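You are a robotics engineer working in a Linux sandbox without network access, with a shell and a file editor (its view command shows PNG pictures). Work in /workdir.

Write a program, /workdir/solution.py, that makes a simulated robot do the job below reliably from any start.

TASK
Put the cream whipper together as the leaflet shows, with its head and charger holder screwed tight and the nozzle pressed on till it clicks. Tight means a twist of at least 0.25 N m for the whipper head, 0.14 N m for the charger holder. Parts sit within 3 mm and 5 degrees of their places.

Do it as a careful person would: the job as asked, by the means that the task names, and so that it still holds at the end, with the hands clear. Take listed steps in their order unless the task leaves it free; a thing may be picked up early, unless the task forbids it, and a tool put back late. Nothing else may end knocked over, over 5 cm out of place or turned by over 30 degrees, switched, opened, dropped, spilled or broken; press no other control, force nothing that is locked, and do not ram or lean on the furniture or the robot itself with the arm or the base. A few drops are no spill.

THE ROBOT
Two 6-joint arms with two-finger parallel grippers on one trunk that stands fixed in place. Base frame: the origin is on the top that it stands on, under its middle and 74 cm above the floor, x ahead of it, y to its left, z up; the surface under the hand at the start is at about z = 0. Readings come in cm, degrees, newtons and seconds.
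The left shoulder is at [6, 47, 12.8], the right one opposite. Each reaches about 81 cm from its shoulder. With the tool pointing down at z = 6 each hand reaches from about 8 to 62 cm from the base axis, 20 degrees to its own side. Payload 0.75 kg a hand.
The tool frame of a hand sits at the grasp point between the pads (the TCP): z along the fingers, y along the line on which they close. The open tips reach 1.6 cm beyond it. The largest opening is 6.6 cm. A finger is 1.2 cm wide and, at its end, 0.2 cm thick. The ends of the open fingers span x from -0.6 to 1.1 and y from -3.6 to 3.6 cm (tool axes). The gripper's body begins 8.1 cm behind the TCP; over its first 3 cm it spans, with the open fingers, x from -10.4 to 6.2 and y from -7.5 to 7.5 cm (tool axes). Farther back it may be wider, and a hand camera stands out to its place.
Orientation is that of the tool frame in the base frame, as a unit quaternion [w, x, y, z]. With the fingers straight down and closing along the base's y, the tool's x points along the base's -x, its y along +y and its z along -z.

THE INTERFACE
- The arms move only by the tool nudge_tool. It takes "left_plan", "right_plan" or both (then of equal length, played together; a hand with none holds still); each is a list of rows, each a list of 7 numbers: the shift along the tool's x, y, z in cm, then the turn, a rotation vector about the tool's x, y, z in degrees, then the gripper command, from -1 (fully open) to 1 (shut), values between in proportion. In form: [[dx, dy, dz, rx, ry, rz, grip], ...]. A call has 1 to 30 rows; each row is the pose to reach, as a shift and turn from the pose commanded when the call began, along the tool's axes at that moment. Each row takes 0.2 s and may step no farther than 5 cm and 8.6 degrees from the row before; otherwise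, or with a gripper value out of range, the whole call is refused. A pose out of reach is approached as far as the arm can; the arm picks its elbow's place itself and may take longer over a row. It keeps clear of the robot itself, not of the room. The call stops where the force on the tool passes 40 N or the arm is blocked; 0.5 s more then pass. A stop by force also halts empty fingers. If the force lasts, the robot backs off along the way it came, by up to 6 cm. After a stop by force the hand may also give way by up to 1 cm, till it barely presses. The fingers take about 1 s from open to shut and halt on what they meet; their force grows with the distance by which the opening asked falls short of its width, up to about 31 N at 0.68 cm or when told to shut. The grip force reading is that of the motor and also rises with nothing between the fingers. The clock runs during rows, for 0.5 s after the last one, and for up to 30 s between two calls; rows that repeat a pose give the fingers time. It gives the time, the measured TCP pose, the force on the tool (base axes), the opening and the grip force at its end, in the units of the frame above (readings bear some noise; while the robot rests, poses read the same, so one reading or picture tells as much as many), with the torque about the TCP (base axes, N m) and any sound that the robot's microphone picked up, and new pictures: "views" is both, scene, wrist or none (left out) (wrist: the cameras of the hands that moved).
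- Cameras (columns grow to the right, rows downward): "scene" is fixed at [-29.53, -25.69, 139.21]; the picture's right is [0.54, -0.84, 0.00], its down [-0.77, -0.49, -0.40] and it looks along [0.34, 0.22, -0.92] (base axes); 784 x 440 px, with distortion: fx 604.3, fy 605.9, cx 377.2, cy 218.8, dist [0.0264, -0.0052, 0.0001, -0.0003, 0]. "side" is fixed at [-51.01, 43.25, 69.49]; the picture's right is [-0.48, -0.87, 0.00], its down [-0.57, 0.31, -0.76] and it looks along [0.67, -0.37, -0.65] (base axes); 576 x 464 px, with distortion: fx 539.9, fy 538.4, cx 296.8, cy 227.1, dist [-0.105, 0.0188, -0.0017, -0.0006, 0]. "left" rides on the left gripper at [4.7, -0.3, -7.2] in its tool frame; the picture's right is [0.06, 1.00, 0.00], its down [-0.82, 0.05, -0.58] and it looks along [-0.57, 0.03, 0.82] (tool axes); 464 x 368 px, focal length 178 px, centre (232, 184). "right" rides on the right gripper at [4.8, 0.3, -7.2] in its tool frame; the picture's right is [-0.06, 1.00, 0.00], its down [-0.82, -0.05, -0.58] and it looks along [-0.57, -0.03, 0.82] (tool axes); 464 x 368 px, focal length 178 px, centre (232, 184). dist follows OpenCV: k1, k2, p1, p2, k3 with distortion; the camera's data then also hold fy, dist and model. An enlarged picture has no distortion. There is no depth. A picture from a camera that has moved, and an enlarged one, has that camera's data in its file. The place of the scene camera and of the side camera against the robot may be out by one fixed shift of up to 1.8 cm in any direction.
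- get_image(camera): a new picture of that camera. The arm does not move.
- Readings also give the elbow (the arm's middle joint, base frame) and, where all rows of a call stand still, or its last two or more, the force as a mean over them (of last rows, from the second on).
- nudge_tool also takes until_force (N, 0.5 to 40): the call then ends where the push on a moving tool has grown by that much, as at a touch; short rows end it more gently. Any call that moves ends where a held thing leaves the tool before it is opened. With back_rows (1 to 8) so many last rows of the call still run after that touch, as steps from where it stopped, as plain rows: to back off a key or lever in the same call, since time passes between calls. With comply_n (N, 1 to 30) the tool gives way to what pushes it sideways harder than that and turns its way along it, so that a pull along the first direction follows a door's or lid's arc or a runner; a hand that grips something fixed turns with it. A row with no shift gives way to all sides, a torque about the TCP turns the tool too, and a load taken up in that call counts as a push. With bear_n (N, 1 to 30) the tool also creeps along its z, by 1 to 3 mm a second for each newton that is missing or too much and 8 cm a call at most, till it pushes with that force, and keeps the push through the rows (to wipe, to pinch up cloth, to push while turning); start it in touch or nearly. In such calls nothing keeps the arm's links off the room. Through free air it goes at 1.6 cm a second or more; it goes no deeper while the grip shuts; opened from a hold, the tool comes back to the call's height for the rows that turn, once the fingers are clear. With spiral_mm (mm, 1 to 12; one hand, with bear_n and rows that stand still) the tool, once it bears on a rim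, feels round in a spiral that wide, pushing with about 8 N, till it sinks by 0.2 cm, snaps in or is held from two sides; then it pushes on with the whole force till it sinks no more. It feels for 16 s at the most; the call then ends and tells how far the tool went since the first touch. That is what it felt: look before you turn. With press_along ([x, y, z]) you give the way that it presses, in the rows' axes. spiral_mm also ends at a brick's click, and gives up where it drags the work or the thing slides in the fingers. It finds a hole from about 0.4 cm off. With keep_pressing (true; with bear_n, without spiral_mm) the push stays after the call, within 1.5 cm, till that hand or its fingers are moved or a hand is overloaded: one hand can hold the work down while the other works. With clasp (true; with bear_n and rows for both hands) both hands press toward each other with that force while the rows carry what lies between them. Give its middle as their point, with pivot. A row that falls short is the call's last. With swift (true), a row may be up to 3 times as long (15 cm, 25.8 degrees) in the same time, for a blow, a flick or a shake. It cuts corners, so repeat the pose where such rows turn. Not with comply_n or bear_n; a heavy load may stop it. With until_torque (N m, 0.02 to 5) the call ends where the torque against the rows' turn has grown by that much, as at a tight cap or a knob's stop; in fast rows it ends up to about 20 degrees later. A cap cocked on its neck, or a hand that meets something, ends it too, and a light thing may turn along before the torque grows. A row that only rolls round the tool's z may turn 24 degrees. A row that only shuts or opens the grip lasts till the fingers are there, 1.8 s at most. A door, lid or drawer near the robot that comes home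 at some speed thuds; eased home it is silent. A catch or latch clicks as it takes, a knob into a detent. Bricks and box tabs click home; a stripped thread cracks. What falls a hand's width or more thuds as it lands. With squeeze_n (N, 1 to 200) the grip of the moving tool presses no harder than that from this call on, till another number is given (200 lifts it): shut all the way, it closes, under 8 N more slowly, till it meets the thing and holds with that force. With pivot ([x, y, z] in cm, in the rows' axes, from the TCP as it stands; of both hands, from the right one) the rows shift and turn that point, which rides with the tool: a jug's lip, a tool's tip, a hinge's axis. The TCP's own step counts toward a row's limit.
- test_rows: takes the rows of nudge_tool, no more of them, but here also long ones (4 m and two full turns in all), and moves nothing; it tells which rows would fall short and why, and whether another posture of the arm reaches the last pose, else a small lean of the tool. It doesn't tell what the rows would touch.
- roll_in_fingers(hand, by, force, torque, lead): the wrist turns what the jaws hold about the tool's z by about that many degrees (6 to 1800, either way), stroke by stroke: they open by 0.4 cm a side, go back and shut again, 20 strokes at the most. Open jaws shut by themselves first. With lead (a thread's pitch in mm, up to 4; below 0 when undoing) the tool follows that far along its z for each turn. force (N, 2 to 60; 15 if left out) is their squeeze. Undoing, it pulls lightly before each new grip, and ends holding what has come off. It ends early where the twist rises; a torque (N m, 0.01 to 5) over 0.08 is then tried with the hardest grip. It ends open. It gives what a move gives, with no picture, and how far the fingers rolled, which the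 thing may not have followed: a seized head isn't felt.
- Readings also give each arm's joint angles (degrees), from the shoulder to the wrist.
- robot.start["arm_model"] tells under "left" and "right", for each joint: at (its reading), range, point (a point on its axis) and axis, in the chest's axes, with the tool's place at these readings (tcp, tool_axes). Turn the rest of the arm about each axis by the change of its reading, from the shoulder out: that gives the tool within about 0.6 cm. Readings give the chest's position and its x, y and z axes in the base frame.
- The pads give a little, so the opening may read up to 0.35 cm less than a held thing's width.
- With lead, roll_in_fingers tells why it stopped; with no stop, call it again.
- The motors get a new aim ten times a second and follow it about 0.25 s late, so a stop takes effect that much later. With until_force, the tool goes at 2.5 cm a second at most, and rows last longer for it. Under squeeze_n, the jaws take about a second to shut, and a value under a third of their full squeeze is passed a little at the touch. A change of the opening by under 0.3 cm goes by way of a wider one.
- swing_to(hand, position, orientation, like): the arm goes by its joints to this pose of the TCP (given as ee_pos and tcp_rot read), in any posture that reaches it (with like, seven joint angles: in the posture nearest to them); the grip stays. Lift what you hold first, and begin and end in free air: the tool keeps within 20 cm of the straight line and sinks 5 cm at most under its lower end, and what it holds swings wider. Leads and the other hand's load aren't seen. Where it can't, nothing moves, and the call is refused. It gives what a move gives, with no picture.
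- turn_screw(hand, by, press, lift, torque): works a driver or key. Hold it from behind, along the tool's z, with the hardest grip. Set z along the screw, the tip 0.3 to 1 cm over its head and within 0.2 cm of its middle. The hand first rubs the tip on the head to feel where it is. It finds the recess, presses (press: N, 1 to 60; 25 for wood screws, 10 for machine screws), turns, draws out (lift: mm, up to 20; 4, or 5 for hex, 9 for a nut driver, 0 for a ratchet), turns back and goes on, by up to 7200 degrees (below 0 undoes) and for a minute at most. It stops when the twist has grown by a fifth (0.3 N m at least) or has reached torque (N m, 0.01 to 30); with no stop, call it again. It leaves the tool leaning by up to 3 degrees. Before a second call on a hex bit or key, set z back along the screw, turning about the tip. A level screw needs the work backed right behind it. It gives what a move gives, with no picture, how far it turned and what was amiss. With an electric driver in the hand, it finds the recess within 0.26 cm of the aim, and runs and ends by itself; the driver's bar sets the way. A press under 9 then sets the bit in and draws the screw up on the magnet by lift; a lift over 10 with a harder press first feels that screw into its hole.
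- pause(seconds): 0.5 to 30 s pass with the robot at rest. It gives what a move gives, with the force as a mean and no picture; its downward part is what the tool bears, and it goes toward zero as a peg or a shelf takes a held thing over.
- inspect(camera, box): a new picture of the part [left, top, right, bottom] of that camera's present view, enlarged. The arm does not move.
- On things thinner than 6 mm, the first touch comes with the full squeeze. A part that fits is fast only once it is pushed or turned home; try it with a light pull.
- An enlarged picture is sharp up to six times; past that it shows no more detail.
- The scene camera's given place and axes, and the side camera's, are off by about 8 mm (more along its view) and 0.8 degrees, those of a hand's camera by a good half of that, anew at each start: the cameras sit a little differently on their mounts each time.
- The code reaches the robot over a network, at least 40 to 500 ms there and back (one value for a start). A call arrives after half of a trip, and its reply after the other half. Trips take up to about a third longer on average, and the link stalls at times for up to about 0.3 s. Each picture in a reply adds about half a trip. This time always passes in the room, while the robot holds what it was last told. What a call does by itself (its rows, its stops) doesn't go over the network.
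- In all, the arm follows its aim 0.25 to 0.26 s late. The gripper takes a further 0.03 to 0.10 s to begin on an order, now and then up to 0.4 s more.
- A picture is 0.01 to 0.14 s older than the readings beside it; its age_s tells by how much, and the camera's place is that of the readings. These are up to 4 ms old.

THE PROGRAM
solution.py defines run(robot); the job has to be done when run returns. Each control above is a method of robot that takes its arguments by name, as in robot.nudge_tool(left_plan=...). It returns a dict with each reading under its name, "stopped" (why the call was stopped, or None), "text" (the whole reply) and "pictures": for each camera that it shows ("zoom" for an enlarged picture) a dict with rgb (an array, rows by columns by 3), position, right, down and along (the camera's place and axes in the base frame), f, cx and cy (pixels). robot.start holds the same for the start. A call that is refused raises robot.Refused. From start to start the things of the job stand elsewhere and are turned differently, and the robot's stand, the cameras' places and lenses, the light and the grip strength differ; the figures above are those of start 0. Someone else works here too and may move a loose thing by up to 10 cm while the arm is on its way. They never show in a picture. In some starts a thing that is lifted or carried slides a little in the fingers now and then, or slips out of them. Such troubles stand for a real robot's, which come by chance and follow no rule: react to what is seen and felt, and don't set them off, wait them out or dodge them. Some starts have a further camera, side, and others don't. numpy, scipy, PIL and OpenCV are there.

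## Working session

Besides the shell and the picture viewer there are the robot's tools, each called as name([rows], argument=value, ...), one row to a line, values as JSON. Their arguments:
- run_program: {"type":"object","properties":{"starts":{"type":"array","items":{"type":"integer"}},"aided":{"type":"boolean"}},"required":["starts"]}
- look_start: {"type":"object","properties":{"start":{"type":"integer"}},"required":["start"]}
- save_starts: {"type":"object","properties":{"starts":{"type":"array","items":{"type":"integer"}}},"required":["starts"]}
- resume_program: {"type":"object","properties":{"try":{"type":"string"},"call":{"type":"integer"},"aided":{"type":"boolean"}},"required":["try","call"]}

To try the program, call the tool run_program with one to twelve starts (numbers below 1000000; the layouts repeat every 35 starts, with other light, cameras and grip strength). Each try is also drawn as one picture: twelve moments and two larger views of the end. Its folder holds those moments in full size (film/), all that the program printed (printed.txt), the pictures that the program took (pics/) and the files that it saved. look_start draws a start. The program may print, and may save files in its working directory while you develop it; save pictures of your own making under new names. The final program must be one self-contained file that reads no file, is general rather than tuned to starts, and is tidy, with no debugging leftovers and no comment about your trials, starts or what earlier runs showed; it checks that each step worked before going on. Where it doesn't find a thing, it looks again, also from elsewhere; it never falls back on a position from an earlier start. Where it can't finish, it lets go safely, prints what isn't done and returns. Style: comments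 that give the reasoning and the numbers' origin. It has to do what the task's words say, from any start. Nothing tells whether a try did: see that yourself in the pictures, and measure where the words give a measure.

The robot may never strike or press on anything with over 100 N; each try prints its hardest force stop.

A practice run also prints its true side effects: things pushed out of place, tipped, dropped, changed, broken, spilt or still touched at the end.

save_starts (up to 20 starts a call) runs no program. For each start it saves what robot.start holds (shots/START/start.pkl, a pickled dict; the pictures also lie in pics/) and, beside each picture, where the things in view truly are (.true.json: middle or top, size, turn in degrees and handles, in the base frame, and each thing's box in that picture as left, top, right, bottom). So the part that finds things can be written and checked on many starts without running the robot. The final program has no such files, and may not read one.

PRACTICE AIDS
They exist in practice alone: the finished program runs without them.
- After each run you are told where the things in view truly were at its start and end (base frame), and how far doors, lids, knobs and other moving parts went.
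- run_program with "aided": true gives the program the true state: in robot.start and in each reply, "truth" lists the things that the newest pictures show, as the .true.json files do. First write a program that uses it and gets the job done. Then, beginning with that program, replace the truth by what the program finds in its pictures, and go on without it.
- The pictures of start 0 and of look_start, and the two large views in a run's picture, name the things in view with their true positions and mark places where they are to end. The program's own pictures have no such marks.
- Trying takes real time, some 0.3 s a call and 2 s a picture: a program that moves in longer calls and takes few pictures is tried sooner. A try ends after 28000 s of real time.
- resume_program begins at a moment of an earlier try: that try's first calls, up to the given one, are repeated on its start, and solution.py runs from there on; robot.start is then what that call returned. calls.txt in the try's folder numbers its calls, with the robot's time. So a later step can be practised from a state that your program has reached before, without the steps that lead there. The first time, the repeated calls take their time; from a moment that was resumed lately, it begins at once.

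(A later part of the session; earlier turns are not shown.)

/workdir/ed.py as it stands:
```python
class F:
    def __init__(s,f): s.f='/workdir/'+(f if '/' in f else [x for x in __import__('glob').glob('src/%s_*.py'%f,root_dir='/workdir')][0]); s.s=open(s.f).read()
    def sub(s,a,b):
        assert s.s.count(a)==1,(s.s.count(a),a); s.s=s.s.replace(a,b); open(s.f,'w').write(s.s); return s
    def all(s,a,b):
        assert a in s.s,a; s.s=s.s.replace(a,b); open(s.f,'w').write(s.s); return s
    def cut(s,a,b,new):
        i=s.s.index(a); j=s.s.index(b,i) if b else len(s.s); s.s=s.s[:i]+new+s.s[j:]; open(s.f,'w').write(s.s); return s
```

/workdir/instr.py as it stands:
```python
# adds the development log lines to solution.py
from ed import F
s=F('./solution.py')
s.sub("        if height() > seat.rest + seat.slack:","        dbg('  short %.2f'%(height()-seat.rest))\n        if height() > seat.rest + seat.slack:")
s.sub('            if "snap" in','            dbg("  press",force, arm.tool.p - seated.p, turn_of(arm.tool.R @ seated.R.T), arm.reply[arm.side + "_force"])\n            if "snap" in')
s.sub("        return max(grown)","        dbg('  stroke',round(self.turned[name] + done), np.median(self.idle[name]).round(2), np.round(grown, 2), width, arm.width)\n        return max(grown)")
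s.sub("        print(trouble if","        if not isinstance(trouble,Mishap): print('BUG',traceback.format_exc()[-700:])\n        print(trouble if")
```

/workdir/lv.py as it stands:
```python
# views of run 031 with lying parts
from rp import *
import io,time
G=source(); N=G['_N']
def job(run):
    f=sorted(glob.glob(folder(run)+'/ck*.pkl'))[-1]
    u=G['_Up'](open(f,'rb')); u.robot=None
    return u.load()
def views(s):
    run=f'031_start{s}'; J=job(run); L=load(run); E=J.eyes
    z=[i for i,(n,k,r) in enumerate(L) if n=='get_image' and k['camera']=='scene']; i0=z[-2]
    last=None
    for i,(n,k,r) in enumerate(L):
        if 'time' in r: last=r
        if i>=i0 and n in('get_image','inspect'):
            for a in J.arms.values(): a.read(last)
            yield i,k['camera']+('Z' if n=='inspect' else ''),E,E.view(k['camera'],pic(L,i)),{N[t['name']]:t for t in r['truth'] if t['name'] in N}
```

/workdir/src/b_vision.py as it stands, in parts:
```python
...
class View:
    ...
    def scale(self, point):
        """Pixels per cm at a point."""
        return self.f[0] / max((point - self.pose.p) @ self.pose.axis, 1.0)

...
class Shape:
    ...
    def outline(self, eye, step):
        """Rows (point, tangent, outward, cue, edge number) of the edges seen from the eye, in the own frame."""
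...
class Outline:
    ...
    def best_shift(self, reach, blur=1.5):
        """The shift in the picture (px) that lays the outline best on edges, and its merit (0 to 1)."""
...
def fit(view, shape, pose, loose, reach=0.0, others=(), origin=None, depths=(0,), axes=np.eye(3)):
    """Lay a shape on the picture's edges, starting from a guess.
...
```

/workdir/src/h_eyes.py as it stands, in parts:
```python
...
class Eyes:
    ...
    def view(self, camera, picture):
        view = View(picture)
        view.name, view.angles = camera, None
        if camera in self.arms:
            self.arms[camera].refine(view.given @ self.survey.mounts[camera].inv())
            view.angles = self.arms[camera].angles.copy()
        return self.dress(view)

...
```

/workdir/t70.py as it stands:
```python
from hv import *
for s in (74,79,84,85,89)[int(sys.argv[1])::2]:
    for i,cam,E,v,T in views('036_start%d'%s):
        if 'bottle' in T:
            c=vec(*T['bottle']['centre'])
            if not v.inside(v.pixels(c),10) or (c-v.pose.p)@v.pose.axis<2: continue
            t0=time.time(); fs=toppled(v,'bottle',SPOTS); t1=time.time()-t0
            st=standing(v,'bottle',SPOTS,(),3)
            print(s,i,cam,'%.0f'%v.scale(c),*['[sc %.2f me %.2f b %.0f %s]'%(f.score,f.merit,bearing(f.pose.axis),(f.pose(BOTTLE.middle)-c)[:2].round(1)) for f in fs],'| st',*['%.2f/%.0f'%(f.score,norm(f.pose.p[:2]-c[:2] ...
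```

```bash
cd /workdir; python3 - <<'E'
from ed import F
g=F('g')
g.sub("shape.height / 2 + 0.9, shape.radius + 0.85","shape.height / 2 + 0.9, 1.5 * shape.radius + 0.3")
g.sub('''        reach, ways = max(0.6, 0.45 * shape.radius) * view.scale(spots[i]) + 1, []
''','''        doubt, ways = max(0.6, shape.radius - 0.8), []
        reach = doubt * view.scale(spots[i]) + 1
''')
g.sub("for off in range(-20, 21, 4))","for off in range(-28, 29, 4))")
g.sub("others, reach / 3))\n            ways.append(fit(view, shape, pose, [0.6, 0.6, 0.05, 0.3, 0.3, 8]","others))\n            ways.append(fit(view, shape, pose, [doubt, doubt, 0.05, 0.3, 0.3, 8]")
g.sub("return outline.best_shift(reach, max(0.8, reach / 6))[1]","return outline.best_shift(reach, np.clip(reach / 6, 0.8, 2.5))[1]")
E
(timeout 560 python3 t70.py 0 > v/a.txt &  timeout 560 python3 t70.py 1 > v/b.txt; wait); cat v/a.txt v/b.txt | sed 's/| st.* / /' | cut -c1-130; cat t62.py | head -30; cat t55.py | head -30
```

```text
74 81 scene 5 [sc 0.58 me 0.59 b -149 [-0.3  0. ]] [sc 0.10 me 0.15 b 118 [-14.7  16.6]]  1.8s
74 83 sceneZ 14 [sc 0.51 me 0.52 b -149 [-0.3  0. ]] [sc 0.08 me 0.11 b 10 [-0.9  0.8]]  1.9s
74 84 side 5 [sc 0.24 me 0.35 b 24 [0.2 0.4]] [sc 0.31 me 0.50 b -148 [0.  0.5]]  0.9s
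74 86 sideZ 14 [sc 0.30 me 0.43 b -150 [-0.   0.7]] [sc 0.11 me 0.16 b -168 [ 0.2 -0.1]]  2.6s
74 87 scene 5 [sc 0.59 me 0.60 b -149 [-0.3  0. ]] [sc 0.47 me 0.60 b -149 [-0.3  0. ]]  1.4s
74 89 left 4 [sc 0.14 me 0.21 b 26 [-21.3  17.9]] [sc 0.08 me 0.13 b -119 [-14.4  23.7]]  0.9s
74 91 left 5 [sc 0.23 me 0.51 b 45 [-15.2  41.5]] [sc 0.23 me 0.35 b -145 [-2.1  0.9]]  0.9s
74 93 left 10 [sc 0.11 me 0.13 b 173 [-14.3  20. ]] [sc 0.15 me 0.22 b -26 [-20.2  21.9]]  1.5s
74 95 left 10 [sc 0.54 me 0.72 b -149 [-0.3  0.1]] [sc 0.11 me 0.16 b -160 [-1.  -1.4]]  2.3s
74 99 right 4 [sc 0.22 me 0.41 b 1 [-18.1 -40.7]] [sc 0.13 me 0.27 b -90 [  8.8 -37.7]]  1.2s
74 101 right 4 [sc 0.26 me 0.32 b 135 [-19.1 -39.7]] [sc 0.12 me 0.21 b 119 [-16.1 -43.8]]  1.6s
74 103 right 9  0.0s
84 81 scene 6 [sc 0.56 me 0.64 b -92 [-0.2  0.1]] [sc 0.48 me 0.64 b -92 [-0.2  0.1]]  1.6s
84 82 sceneZ 24 [sc 0.58 me 0.58 b -92 [-0.2  0.1]] [sc 0.47 me 0.57 b -92 [-0.2  0.1]]  6.9s
84 83 sceneZ 14 [sc 0.56 me 0.60 b -92 [-0.2  0.1]] [sc 0.10 me 0.13 b 166 [-17.2   3.4]]  2.8s
84 84 side 5 [sc 0.34 me 0.39 b -87 [-0.9 -1.1]] [sc 0.59 me 0.73 b -93 [-1.4 -1.1]]  1.3s
84 86 sideZ 14 [sc 0.66 me 0.74 b -93 [-1.4 -1.1]] [sc 0.59 me 0.74 b -93 [-1.4 -1.1]]  2.4s
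84 87 scene 6 [sc 0.57 me 0.64 b -92 [-0.2  0.1]] [sc 0.49 me 0.64 b -92 [-0.2  0.1]]  1.8s
84 89 left 4 [sc 0.11 me 0.23 b -90 [10.6 28.7]] [sc 0.13 me 0.40 b -0 [-11.3  46.3]]  1.3s
84 91 left 5 [sc 0.25 me 0.34 b 45 [-10.9  47.1]] [sc 0.24 me 0.44 b -134 [-13.3  44.7]]  1.6s
84 94 left 8 [sc 0.11 me 0.62 b -89 [14.9 -0.1]]  2.3s
84 98 right 5 [sc 0.56 me 0.66 b -92 [-0.3 -0. ]] [sc 0.16 me 0.28 b -93 [-0.5 -3.6]]  0.8s
84 100 right 5 [sc 0.22 me 0.33 b -45 [-10.5 -33.5]] [sc 0.33 me 0.41 b 90 [-1.4  0.1]]  0.9s
84 102 right 9 [sc 0.11 me 0.49 b 17 [-12.9   3.8]]  1.9s
89 89 scene 6 [sc 0.66 me 0.71 b -31 [ 0.3 -0.4]] [sc 0.12 me 0.16 b -164 [-11.6  21.8]]  1.5s
89 90 sceneZ 14 [sc 0.75 me 0.75 b -31 [ 0.2 -0.4]] [sc 0.06 me 0.07 b -160 [-10.6  21.9]]  2.9s
89 91 sceneZ 14 [sc 0.65 me 0.67 b -31 [ 0.2 -0.4]] [sc 0.08 me 0.10 b 122 [-9.7 25.7]]  2.6s
89 92 side 4 [sc 0.20 me 0.25 b 32 [-9.8 22.1]] [sc 0.09 me 0.15 b -124 [13.4 17. ]]  0.8s
89 93 sideZ 13 [sc 0.13 me 0.16 b 31 [-9.8 22.1]] [sc 0.08 me 0.12 b 16 [-3.4 24.7]]  3.3s
89 94 sideZ 14 [sc 0.17 me 0.34 b 67 [13.1 17.5]] [sc 0.12 me 0.23 b -112 [ 8.6 15.3]]  3.5s
89 95 scene 6 [sc 0.67 me 0.71 b -31 [ 0.3 -0.4]] [sc 0.12 me 0.16 b -164 [-11.6  21.8]]  1.5s
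89 97 left 4 [sc 0.21 me 0.34 b 179 [-9.9 52.3]] [sc 0.14 me 0.19 b 41 [-11.1  21.1]]  0.8s
89 99 left 5 [sc 0.26 me 0.29 b -136 [-6.4 52.6]] [sc 0.11 me 0.21 b 63 [-5.4 56. ]]  0.8s
89 101 left 4  0.0s
89 105 right 5 [sc 0.49 me 0.63 b -31 [ 0.3 -0.5]] [sc 0.18 me 0.24 b 134 [-1.2 -1.9]]  0.7s
89 107 right 6 [sc 0.60 me 0.65 b -31 [ 0.2 -0.4]] [sc 0.27 me 0.44 b -45 [ -4.9 -29.9]]  0.8s
89 109 right 9 [sc 0.09 me 0.12 b -163 [-11.7  21.5]] [sc 0.07 me 0.10 b 178 [-5.3 22.7]]  1.0s
89 112 right 9 [sc 0.08 me 0.16 b -32 [ 8.9 -5.7]]  2.3s
79 63 scene 6 [sc 0.56 me 0.56 b -75 [-0.2 -0.1]] [sc 0.44 me 0.56 b -75 [-0.2 -0.1]]  1.9s
79 65 sceneZ 14 [sc 0.67 me 0.67 b -76 [-0.3 -0.1]] [sc 0.22 me 0.30 b -45 [ -3.1 -24.6]]  3.0s
79 66 side 7 [sc 0.18 me 0.40 b -90 [19.9 -4.5]] [sc 0.04 me 0.10 b -103 [20.4 -0.2]]  1.6s
79 68 sideZ 13 [sc 0.04 me 0.09 b -106 [20.5  5.4]] [sc 0.15 me 0.41 b -90 [19.9 -7.2]]  2.6s
79 69 scene 6 [sc 0.56 me 0.56 b -75 [-0.2 -0.1]] [sc 0.44 me 0.56 b -75 [-0.2 -0.1]]  1.2s
79 71 left 3 [sc 0.09 me 0.15 b -117 [-14.1  37.5]] [sc 0.05 me 0.09 b -168 [-10.1  41.5]]  0.9s
79 73 left 5 [sc 0.22 me 0.34 b 45 [-3.2 58.4]] [sc 0.23 me 0.53 b -135 [-6.6 55. ]]  1.9s
79 78 left 10 [sc 0.57 me 0.68 b -76 [-0.2 -0.2]] [sc 0.24 me 0.29 b -76 [ 0.1 -1.2]]  1.8s
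79 82 right 5 [sc 0.26 me 0.32 b -75 [-0.6  1.3]] [sc 0.45 me 0.58 b -76 [-0.3 -0.2]]  0.7s
79 84 right 6 [sc 0.25 me 0.36 b -45 [ -4.5 -23.8]] [sc 0.60 me 0.71 b -76 [-0.2 -0.2]]  0.9s
79 87 right 9 [sc 0.63 me 0.80 b -76 [-0.1 -0.4]] [sc 0.12 me 0.19 b -169 [-24.4  -2.6]]  1.0s
85 87 scene 5 [sc 0.67 me 0.70 b 46 [ 0.6 -0.2]] [sc 0.17 me 0.22 b 34 [-0.2  1. ]]  1.5s
85 89 sceneZ 14 [sc 0.74 me 0.76 b 46 [ 0.6 -0.2]] [sc 0.08 me 0.12 b -118 [-1.3 -1.4]]  2.8s
85 90 side 6 [sc 0.57 me 0.64 b 46 [ 1.6 -0.6]] [sc 0.13 me 0.18 b -148 [-0.8 -3.9]]  1.3s
85 92 sideZ 14 [sc 0.39 me 0.45 b 46 [ 1.2 -0.9]] [sc 0.07 me 0.10 b -1 [-6.7 -5.3]]  3.4s
85 93 scene 5 [sc 0.37 me 0.39 b 46 [-0.6  0.8]] [sc 0.19 me 0.27 b 45 [-1.2  0.1]]  1.9s
85 95 left 4 [sc 0.15 me 0.24 b 168 [19.5 27. ]] [sc 0.16 me 0.29 b 178 [21. 28.]]  1.2s
85 97 left 5 [sc 0.28 me 0.33 b 45 [-8.2 40.4]] [sc 0.19 me 0.24 b 9 [-0.4  1.3]]  1.2s
85 104 left 9 [sc 0.61 me 0.78 b 46 [ 0.7 -0.1]] [sc 0.60 me 0.78 b 46 [ 0.7 -0.1]]  1.5s
85 108 right 4 [sc 0.15 me 0.27 b -90 [-30.7 -28.9]] [sc 0.16 me 0.35 b -90 [-30.7 -32.1]]  1.0s
85 110 right 5 [sc 0.24 me 0.39 b -45 [ -7.5 -42. ]] [sc 0.16 me 0.32 b -37 [-10.8 -39. ]]  1.1s
85 115 right 9 [sc 0.22 me 0.51 b -131 [-7.2 -8.5]]  2.5s
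from lv import *
ims=[]
globals().update({k:G[k] for k in 'Shape MID FROM_BLUE TO_BLUE LIGHTER DARKER GASKET fit Pose angle_between UP norm'.split()})
prof=GASKET.solids[0][1]
UPT=Shape([(MID,prof[::-1]*(1,-1)+(0,1.1),FROM_BLUE,(-1,1.2))])
A=Shape([(MID,prof,FROM_BLUE,(-1,1.2))])
for s in (44,36):
    for i,cam,E,v,T in views(s):
        t=T.get('gasket')
        if t:
            c=np.array(t['centre']); u=v.pixels(c).astype(int); d=v.pose.p-c
            if not v.inside(u,10) or v.scale(c)<4.5: continue
            fs=[fit(v,sh,Pose(c*(1,1,0)),[.5,.5,.1,.3,.3,1],.8*v.scale(c)) for sh in (A,UPT)]
            print(s,i,cam,'ang %.0f scale %.1f'%(angle_between(d,UP),v.scale(c)),'true',t['tilt'],[round(f.merit,2) for f in fs])
            k=int(3.5*v.scale(c)); im=cv2.resize(np.pad(v.rgb[...,::-1],((k,k),(k,k),(0,0)))[u[1]:u[1]+2*k,u[0]:u[0]+2*k],(300,300),interpolation=cv2.INTER_CUBIC)
            ims.append(im)
mont(ims[:15],'v/m.png',5,300)
from lv import *
ims=[]
W={44:(120,134,137,140,130),50:(121,133,135,146),54:(154,155)}
for s in W:
    for i,cam,E,v,T in views(s):
        if i not in W[s]: continue
        for n in ('holder','charger','nozzle')[:3 if cam[-1]=='Z' else 1]:
            if n not in T: continue
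            c=np.array(T[n]['centre']); uv=v.pixels(c); r=5.5*v.scale(c)
            if not v.inside(uv): continue
            M=np.array([[150/r,0,150-uv[0]*150/r],[0,150/r,150-uv[1]*150/r]])
            im=np.clip(cv2.warpAffine(v.rgb[...,::-1],M,(300,300),flags=cv2.INTER_CUBIC)*(1.8 if n=='holder' else 1.1),0,255).astype('u1')
            q=v.pixels(c+4.5*G['spin'](T[n]['yaw']+90)[:,0]); q=M@[*q,1]; cv2.circle(im,tuple(np.int32(q)),4,(0,0,255),-1)
            cv2.putText(im,f'{s} {i}',(3,18),0,.6,(255,0,0),2); ims.append(im)
mont(ims,'v/m.png',5,300)
```

```bash
cd /workdir; ls; wc -l src/*.py; cat mk.sh ck.sh; ls runs | tail -20
```

```text
__pycache__
cal6.pkl
cams.pkl
ck.sh
dt.sh
dv.py
e1.py
e2.py
e3.py
e4.py
e5.py
e6.py
e7.py
e8.py
ed.py
exp
fin.py
final_ctx10.py
hands.pkl
hands.py
hv.py
instr.py
lv.py
mk.sh
mont.py
pics
rp.py
runs
shots
sights
sights.py
solution.py
src
src_ctx10
src_ctx5
src_ctx6
src_ctx7
src_ctx8
src_ctx9
start0
t1.py
t10.py
t11.py
t12.py
t13.py
t14.py
t15.py
t16.py
t17.py
t18.py
t19.py
t2.py
t20.py
t21.py
t22.py
t23.py
t24.py
t25.py
t26.py
t27.py
t28.py
t29.py
t3.py
t30.py
t31.py
t32.py
t33.py
t34.py
t35.py
t36.py
t37.py
t38.py
t39.py
t4.py
t40.py
t41.py
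t42.py
t43.py
t44.py
t45.py
t46.py
t47.py
t48.py
t49.py
t5.py
t50.py
t51.py
t52.py
t53.py
t54.py
t55.py
t56.py
t57.py
t58.py
t59.py
t6.py
t60.py
t61.py
t62.py
t63.py
t64.py
t65.py
t66.py
t67.py
t68.py
t69.py
t7.py
t70.py
t8.py
t9.py
tr.py
v
vs.py
    91 src/a_math.py
   403 src/b_vision.py
   197 src/c_parts.py
    47 src/d_kin.py
   136 src/e_survey.py
   294 src/f_arm.py
   142 src/g_find.py
   311 src/h_eyes.py
   329 src/i_plan.py
   474 src/j_job.py
    27 src/z_run.py
  2451 total
#!/bin/bash
# ./mk.sh = final program; ./mk.sh exp/dev.py [more] = with development wrapper (log.pkl, dev.txt in the run's folder)
cd /workdir
cat src/[a-z]_*.py "$@" > solution.py && { [ -z "$1" ] || python3 instr.py; } && python3 -m py_compile solution.py
#!/bin/bash
# ck.sh RUN CALL [extra.py] : dev build that resumes from that run's checkpoint
cd /workdir; f=$(ls -d runs/$1*|head -1)/ck$(printf %03d $2).pkl
echo "_CK='$(base64 -w0 $f)'; _ST['base']=$2" > exp/ck.py; ./mk.sh exp/dev.py exp/ck.py $3
033_start77
034_start37
035_start41
035_start43
035_start45
035_start47
035_start52
035_start53
036_start71
036_start74
036_start79
036_start84
036_start85
036_start89
037_start20
037_start21
037_start22
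037_start23
037_start24
037_start25
```

```bash
cd /workdir; diff -r src_ctx10 src | grep -v '^Only' | head -500
```

```text
diff -r src_ctx10/b_vision.py src/b_vision.py
78a79,80
>             steel = ramp(light, -0.27, -0.42) * ramp(warm, 0.4, 0.2) * (1 - blue)
>             pale = ramp(warm, -0.01, -0.14) * (1 - dark) * (1 - blue)
80,81c82
<                                wood=ramp(warm, 0.1, 0.3), steel=ramp(light, -0.27, -0.42) * ramp(warm, 0.4, 0.2) * (1 - blue),
<                                pale=ramp(warm, -0.01, -0.14) * (1 - dark) * (1 - blue),
---
>                                wood=ramp(warm, 0.1, 0.3), steel=steel, pale=pale, metal=np.minimum(steel + pale, 1),
143c144
<     def bare(self, cue):
---
>     def bare(self, cue, tint):
145c146
<         return Shape([(c[:2], profile, cue, (-1, 99)) for c, profile, _, _ in self.solids], colour=self.colour)
---
>         return Shape([(c[:2], profile, cue, (-1, 99)) for c, profile, _, _ in self.solids], colour=(tint, *self.colour[1:]))
diff -r src_ctx10/c_parts.py src/c_parts.py
55a56,60
> # Fallen over, the head also shows its hollow, and it mirrors the lamps or the table.
> FALLEN_HEAD = Shape([(MID, [(2.55, 0), *HEAD.solids[0][1][1:], (0, 2), (2.55, 2), (2.55, 0)], ANY, ALL),
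>                      *[(c[:2], profile, ANY, (HEAD_TOP + 0.2, 99)) for c, profile, _, _ in HEAD.solids[1:]]],
>                     [(MID, 2.55, 0, ANY), (MID, 2.85, HEAD_TOP, ANY), (INLET, 0.5, INLET_TOP - 0.3, LIGHTER)],
>                     HEAD.lines, HEAD.blocks, colour=("metal", hoops((0.8, 2.7), (1.8, 2.7)), halo(4.3, 4.5)))
132,137c137,142
< # where it passes over everything and where it comes to rest; and how far aside it must be to let the hand camera see
< # the seat.
< Seat = namedtuple("Seat", "on at over rest aside")
< SEATS = dict(gasket=Seat("bottle", MID, 13.4, 12.8, 4.2), head=Seat("bottle", MID, 13.9, 12.8, 4.4),
<              charger=Seat("head", INLET, 4.5, 3.0, 2.0), holder=Seat("head", INLET, 9.5, 3.8, 2.5),
<              nozzle=Seat("head", STEM, 4.5, 3.6, 2.0))
---
> # where it passes over everything and where it comes to rest; how much higher it may seem to stop, which is less than if
> # it had met a rim; and how far aside it must be to let the hand camera see the seat.
> Seat = namedtuple("Seat", "on at over rest slack aside")
> SEATS = dict(gasket=Seat("bottle", MID, 13.4, 12.8, 0.8, 4.2), head=Seat("bottle", MID, 13.9, 12.8, 0.4, 4.4),
>              charger=Seat("head", INLET, 4.5, 3.0, 0.7, 2.0), holder=Seat("head", INLET, 9.5, 3.8, 0.4, 2.5),
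>              nozzle=Seat("head", STEM, 4.5, 3.6, 0.4, 2.0))
144c149
< # The slim parts topple if they fall: the height of their middle when they lie, the degrees by which the top dips,
---
> # The tall parts topple if they fall: the height of their middle when they lie, the degrees by which the top dips,
147,148c152,157
< LYING = dict(charger=Lying(0.87, 0, CHARGER.bare(FROM_GOLD)), holder=Lying(1.44, 0, HOLDER.bare(LIGHTER)),
<              nozzle=Lying(0.78, 2.5, NOZZLE.bare(FROM_WHITE)))
---
> LYING = dict(bottle=Lying(3.1, 0, BOTTLE.bare(ANY, "metal")), charger=Lying(0.87, 0, CHARGER.bare(FROM_GOLD, "gold")),
>              holder=Lying(1.44, 0, HOLDER.bare(LIGHTER, "dark")), nozzle=Lying(0.78, 2.5, NOZZLE.bare(FROM_WHITE, "pale")))
> # How the head can come to rest, worked out from its corners: the tilt of its axis, the bearing in its own frame of the
> # side that is down, and the height of its foot's middle.
> ATTITUDES = np.array([(0, 0, 0), (90, 47, 2.9), (90, 160, 2.9), (116, 36, 3.83), (121, 175, 3.91), (147, -110, 3.95),
>                       (173, -153, 4.33)])
158a168,178
> def fallen(pose):
>     return lies(pose) or upturned(pose)
> 
> 
> def looks(name, pose):
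>     """The shape by which a part is known in this pose."""
>     if name == "head" and fallen(pose):
>         return FALLEN_HEAD
>     return LYING[name].shape if name in LYING and lies(pose) else SHAPES[name]
> 
> 
168a189,190
>     if fallen(pose) and name == "head":
>         return Pose((*pose.p[:2], np.interp(angle_between(pose.axis, UP), ATTITUDES[:, 0], ATTITUDES[:, 2])), pose.R)
diff -r src_ctx10/f_arm.py src/f_arm.py
218,219c218,220
<         far = next((d for d in (6, 5, 4, 3) if self.solve([backed(self.tool, d)])), 0)
<         self.go(backed(self.tool, far) if far else self.tool.moved(5 * UP), step=1.5)
---
>         for pose in [backed(self.tool, d) for d in (6, 5, 4, 3)] + [self.tool.moved(d * UP) for d in (5, 3, 1)]:
>             if self.solve(line(self.tool, pose, 1.5)):
>                 return self.go(pose, step=1.5)
diff -r src_ctx10/g_find.py src/g_find.py
46,47c46,51
<         ways = [fit(view, shape, lying(name, spots[i], directions[matches[:, i].argmax()] + turned), [0.6, 0.6, 0.05, 0.3, 0.3, 8],
<                     0.6 * view.scale(spots[i]) + 1, others) for turned in (0, 180)]
---
>         doubt, ways = max(0.6, shape.radius - 0.8), []
>         reach = doubt * view.scale(spots[i]) + 1
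>         for direction in directions[matches[:, i].argmax()] + vec(0, 180):
>             pose = max((lying(name, spots[i], direction + off) for off in range(-28, 29, 4)),
>                        key=lambda pose: rough_merit(view, shape, pose, reach, others))
>             ways.append(fit(view, shape, pose, [doubt, doubt, 0.05, 0.3, 0.3, 8], reach, others))
52a57,79
> def tumbled(view, spots, others=(), count=2):
>     """Fits of the head on the likeliest of the spots, as far as another attitude suits it better than the upright one."""
>     shape, lever, fits = FALLEN_HEAD, LEVER[0](box((-0.2, 0.2), (0.2, 0.7, 1.2), (-0.2, 0.2))), []
>     spots = in_sight(view, spots[colour_match(view, shape, spots) > 0.45], shape.middle)
>     match = colour_match(view, shape, spots)
> 
>     def credit(found):  # its rim looks much the same from either end, but the black lever tells which is which
>         points = found.pose(lever[~shape.hides(lever, found.pose.inv()(view.pose.p))])
>         dark = np.nan_to_num(view.sample(view.tint("dark"), points[:, None]), nan=0.5)
>         return found.merit + 0.04 * (dark - 0.5).sum()
> 
>     for i in peaks(spots, match, 3.0, 0, count):
>         reach, ways = 1.1 * view.scale(spots[i]), []
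>         for tilt, down, _ in ATTITUDES:
>             for quarter in np.arange(0, 360, 15).reshape(4, -1):
>                 poses = [resting("head", Pose(spots[i], spin(yaw) @ pitch(tilt) @ spin(-down)) @ Pose(-shape.middle)) for yaw in quarter]
>                 pose = max(poses, key=lambda pose: rough_merit(view, shape, pose, reach, others, reach / 3.3))
>                 ways.append(fit(view, shape, pose, [1, 1, 0.1, 2, 2, 8], reach, others))
>         fits.append(max(ways, key=credit))
>         fits[-1].match = match[i]
>     return [found for found in fits if fallen(found.pose)]
> 
> 
54,56c81,83
<     """Whether a find counts. Look-alikes of lying parts score up to 0.38, and their ends need 6 pixels a cm to tell."""
<     if lies(found.pose):
<         return found.score > 0.42 and found.view.scale(found.pose.p) > 6
---
>     """Whether a find counts. Fallen parts have more look-alikes, and their ends need 6 pixels a cm to tell."""
>     if fallen(found.pose):
>         return found.score > (0.36 if name == "head" else 0.42) and found.view.scale(found.pose.p) > 6
76,79c103,106
< def best_yaw(view, shape, pose, reach, others=()):
<     def merit(yaw):
<         outline = Outline(view, shape, Pose(pose.p, spin(yaw)), others, spacing=2.5)
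<         return outline.best_shift(reach, max(0.8, reach / 6))[1] if len(outline) > 8 else 0
---
> def rough_merit(view, shape, pose, reach, others, spacing=2.5):
>     outline = Outline(view, shape, pose, others, spacing)
>     return outline.best_shift(reach, np.clip(reach / 6, 0.8, 2.5))[1] if len(outline) > 8 else 0
> 
81c108,109
<     return Pose(pose.p, spin(max(range(0, 360, 12), key=merit)))
---
> def best_yaw(view, shape, pose, reach, others=()):
>     return max((Pose(pose.p, spin(yaw)) for yaw in range(0, 360, 12)), key=lambda pose: rough_merit(view, shape, pose, reach, others))
diff -r src_ctx10/h_eyes.py src/h_eyes.py
149a150,152
>         # Upside down, the head passes for upright with a merit of up to 0.36.
>         if name == "head" and name not in self.built and (name in self.upset or name in self.marks):
>             fits += [] if any(found.merit > 0.45 for found in fits) else tumbled(view, spots[spots[:, 2] == 0], others)
155c158
<         shape, find = (LYING[name].shape, toppled) if lies(pose) else (SHAPES[name], standing)
---
>         shape, find = looks(name, pose), toppled if lies(pose) and name in LYING else standing
158c161
<         if shown < 0.3 or lies(pose) and not steep(view, pose.p):
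---
>         if shown < 0.3 or find is toppled and not steep(view, pose.p):
160c163
<         if doubt < 0.45 or upturned(pose):
---
>         if doubt < 0.45 or fallen(pose) and name not in LYING:
163c166
<             if name == "head" and found.merit < 0.55:  # its rim fits however it is turned
---
>             if shape is HEAD and found.merit < 0.55:  # its rim fits however it is turned
222,223c225,226
<         if lies(found.pose):
<             print(f"the {name} lies on its side")
---
>         if fallen(found.pose):
>             print(f"the {name} has fallen over")
291c294,295
<         name, shape, hold, close = arm.load, SHAPES[arm.load].plain(), arm.hold, copy.copy(view)
---
>         name, hold, close = arm.load, arm.hold, copy.copy(view)
>         shape = FALLEN_HEAD if name == "head" and crosswise(hold) else SHAPES[name].plain()
diff -r src_ctx10/i_plan.py src/i_plan.py
16,17c16,17
< def leans(pose):
<     """The angles at which a part may be held, from its axis or, if it is upside down, from the vertical.
---
> def leans(name, pose):
>     """The angles at which a part may be held: from its axis if it is a tall one that lies, else from the vertical.
19,20c19,20
<     One that has fallen needs a quarter turn, for which the hand leans back as far as its motor clears the table. Failing
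<     that, a lying one is held crosswise and laid down the right way round first.
---
>     A tall part that has toppled needs a quarter turn, for which the hand leans back as far as its motor clears the table.
>     Failing that, it is held crosswise and laid down the right way round first. For a flat one, see footing.
22c22
<     if lies(pose):
---
>     if lies(pose) and name in LYING:
24c24,33
<     return (-36, -40) if upturned(pose) else (0, 15, -15, 30, -30, 45, -45)
---
>     if fallen(pose):
>         return [lean for lean in (0, -18, -36, -40) if angle_between(pose.axis, UP) + lean < 105 or lean < -30]
>     return 0, 15, -15, 30, -30, 45, -45
> 
> 
> def turnings(name, pose, lean):
>     """The tool's orientations at one lean that have the fingers close across the part's axis."""
>     if lies(pose) and name in LYING:
>         return [pose.R @ hand(180 * (lean < 0), lean)]
>     return [hand(heading, lean) for heading in (HEADINGS if abs(pose.axis[2]) > 0.97 else [bearing(pose.axis)])]
35,36c44,45
<     An upturned gasket is stood on its rim, with the hand leaning forward till its camera nears the table. It has then
<     turned by over 90 degrees, and tips onto its foot when it is let go.
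---
>     A flat part is then stood on its rim, with the hand leaning forward till its camera nears the table, and tips onto its
>     foot when it is let go. A head that lay upside down only gets onto its side that way, and needs a second go.
42c51,52
<     return Pose(hold(SHAPES[name].middle), pitch(59 - 180)) @ Pose(-SHAPES[name].radius * UP)
---
>     level = Pose(hold(SHAPES[name].middle), pitch(59 - 180))
>     return level @ Pose((level.inv() @ hold)(hoops((SHAPES[name].radius, 0)))[:, 2].min() * UP)
52c62
<     grip, raised = GRIPS[name], 0.5 * upturned(pose)  # by so much the tips clear the table beside an upturned gasket
---
>     grip, raised = GRIPS[name], 0.5 * (name == "gasket" and upturned(pose))  # so that the tips clear the table
77,79c87,96
< def peek(name, things, heading):
<     """How far beyond its seat a part is held at first. The nozzle needs that only if the holder is on the camera's side."""
<     return 0.0 if name == "nozzle" and abs(wrap(heading - things["head"].yaw)) < 90 else SEATS[name].aside
---
> def peek(name, hold, things, heading):
>     """How far beyond its seat a part is held at first. The nozzle needs that only if the holder is on the camera's side.
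> 
>     It is less if the hand leans, as a seat past x = 5.4 in the tool frame would run off the hand camera's picture.
>     """
>     if name == "nozzle" and abs(wrap(heading - things["head"].yaw)) < 90:
>         return 0.0
>     seat = SEATS[name]
>     below = hold((SHAPES[seat.on].height - seat.over - 1.2) * UP)
>     return min(seat.aside, (5.4 - below[0]) / -hold.axis[2])
133c150
<         for R in [pose.R @ hand(180 * (lean < 0), lean)] if lies(pose) else [hand(heading, lean) for heading in HEADINGS]:
---
>         for R in turnings(name, pose, lean):
135c152
<             if name == "head" and not misses_lever(tool, pose):
---
>             if name == "head" and not (fallen(pose) or misses_lever(tool, pose)):
159c176
<                          for z, aside in ((seat.over + 3, peek(name, things, heading)), (seat.over + 1, 0), (seat.rest, 0))]
---
>                          for z, aside in ((seat.over + 3, peek(name, hold, things, heading)), (seat.over + 1, 0), (seat.rest, 0))]
172c189
<         for lean in leans(things[name]):
---
>         for lean in leans(name, things[name]):
184c201
<         for lean in leans(things[name]):
---
>         for lean in leans(name, things[name]):
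284c301
<         choices = [(self.effort(arm, things), arm, None) for arm in self.arms.values()]
---
>         choices = [(np.inf if lies(things["bottle"]) else self.effort(arm, things), arm, None) for arm in self.arms.values()]
diff -r src_ctx10/j_job.py src/j_job.py
158c158
<             if lies(planned):  # the view is mostly too flat to place it, but the pads will roll it into line
---
>             if lies(planned) and name in LYING:  # the view is mostly too flat to place it, but the pads will roll it into line
267c267,268
<         self.travel(arm, tool(seat.over + 3, peek(name, eyes.things(), heading)))
---
>         aside = peek(name, arm.hold, eyes.things(), heading)
>         self.travel(arm, tool(seat.over + 3, aside))
269c270
<         arm.go(tool(seat.over + 1.2, peek(name, eyes.things(), heading)), within=0.3)
---
>         arm.go(tool(seat.over + 1.2, aside), within=0.3)
278c279
<         lowest, slack = (seat.rest + 0.1, 0.8) if name == "gasket" else (seat.rest - 0.3, 0.4)
---
>         lowest = seat.rest + 0.1 if name == "gasket" else seat.rest - 0.3
283c284
<         if height() > seat.rest + slack:
---
>         if height() > seat.rest + seat.slack:
```

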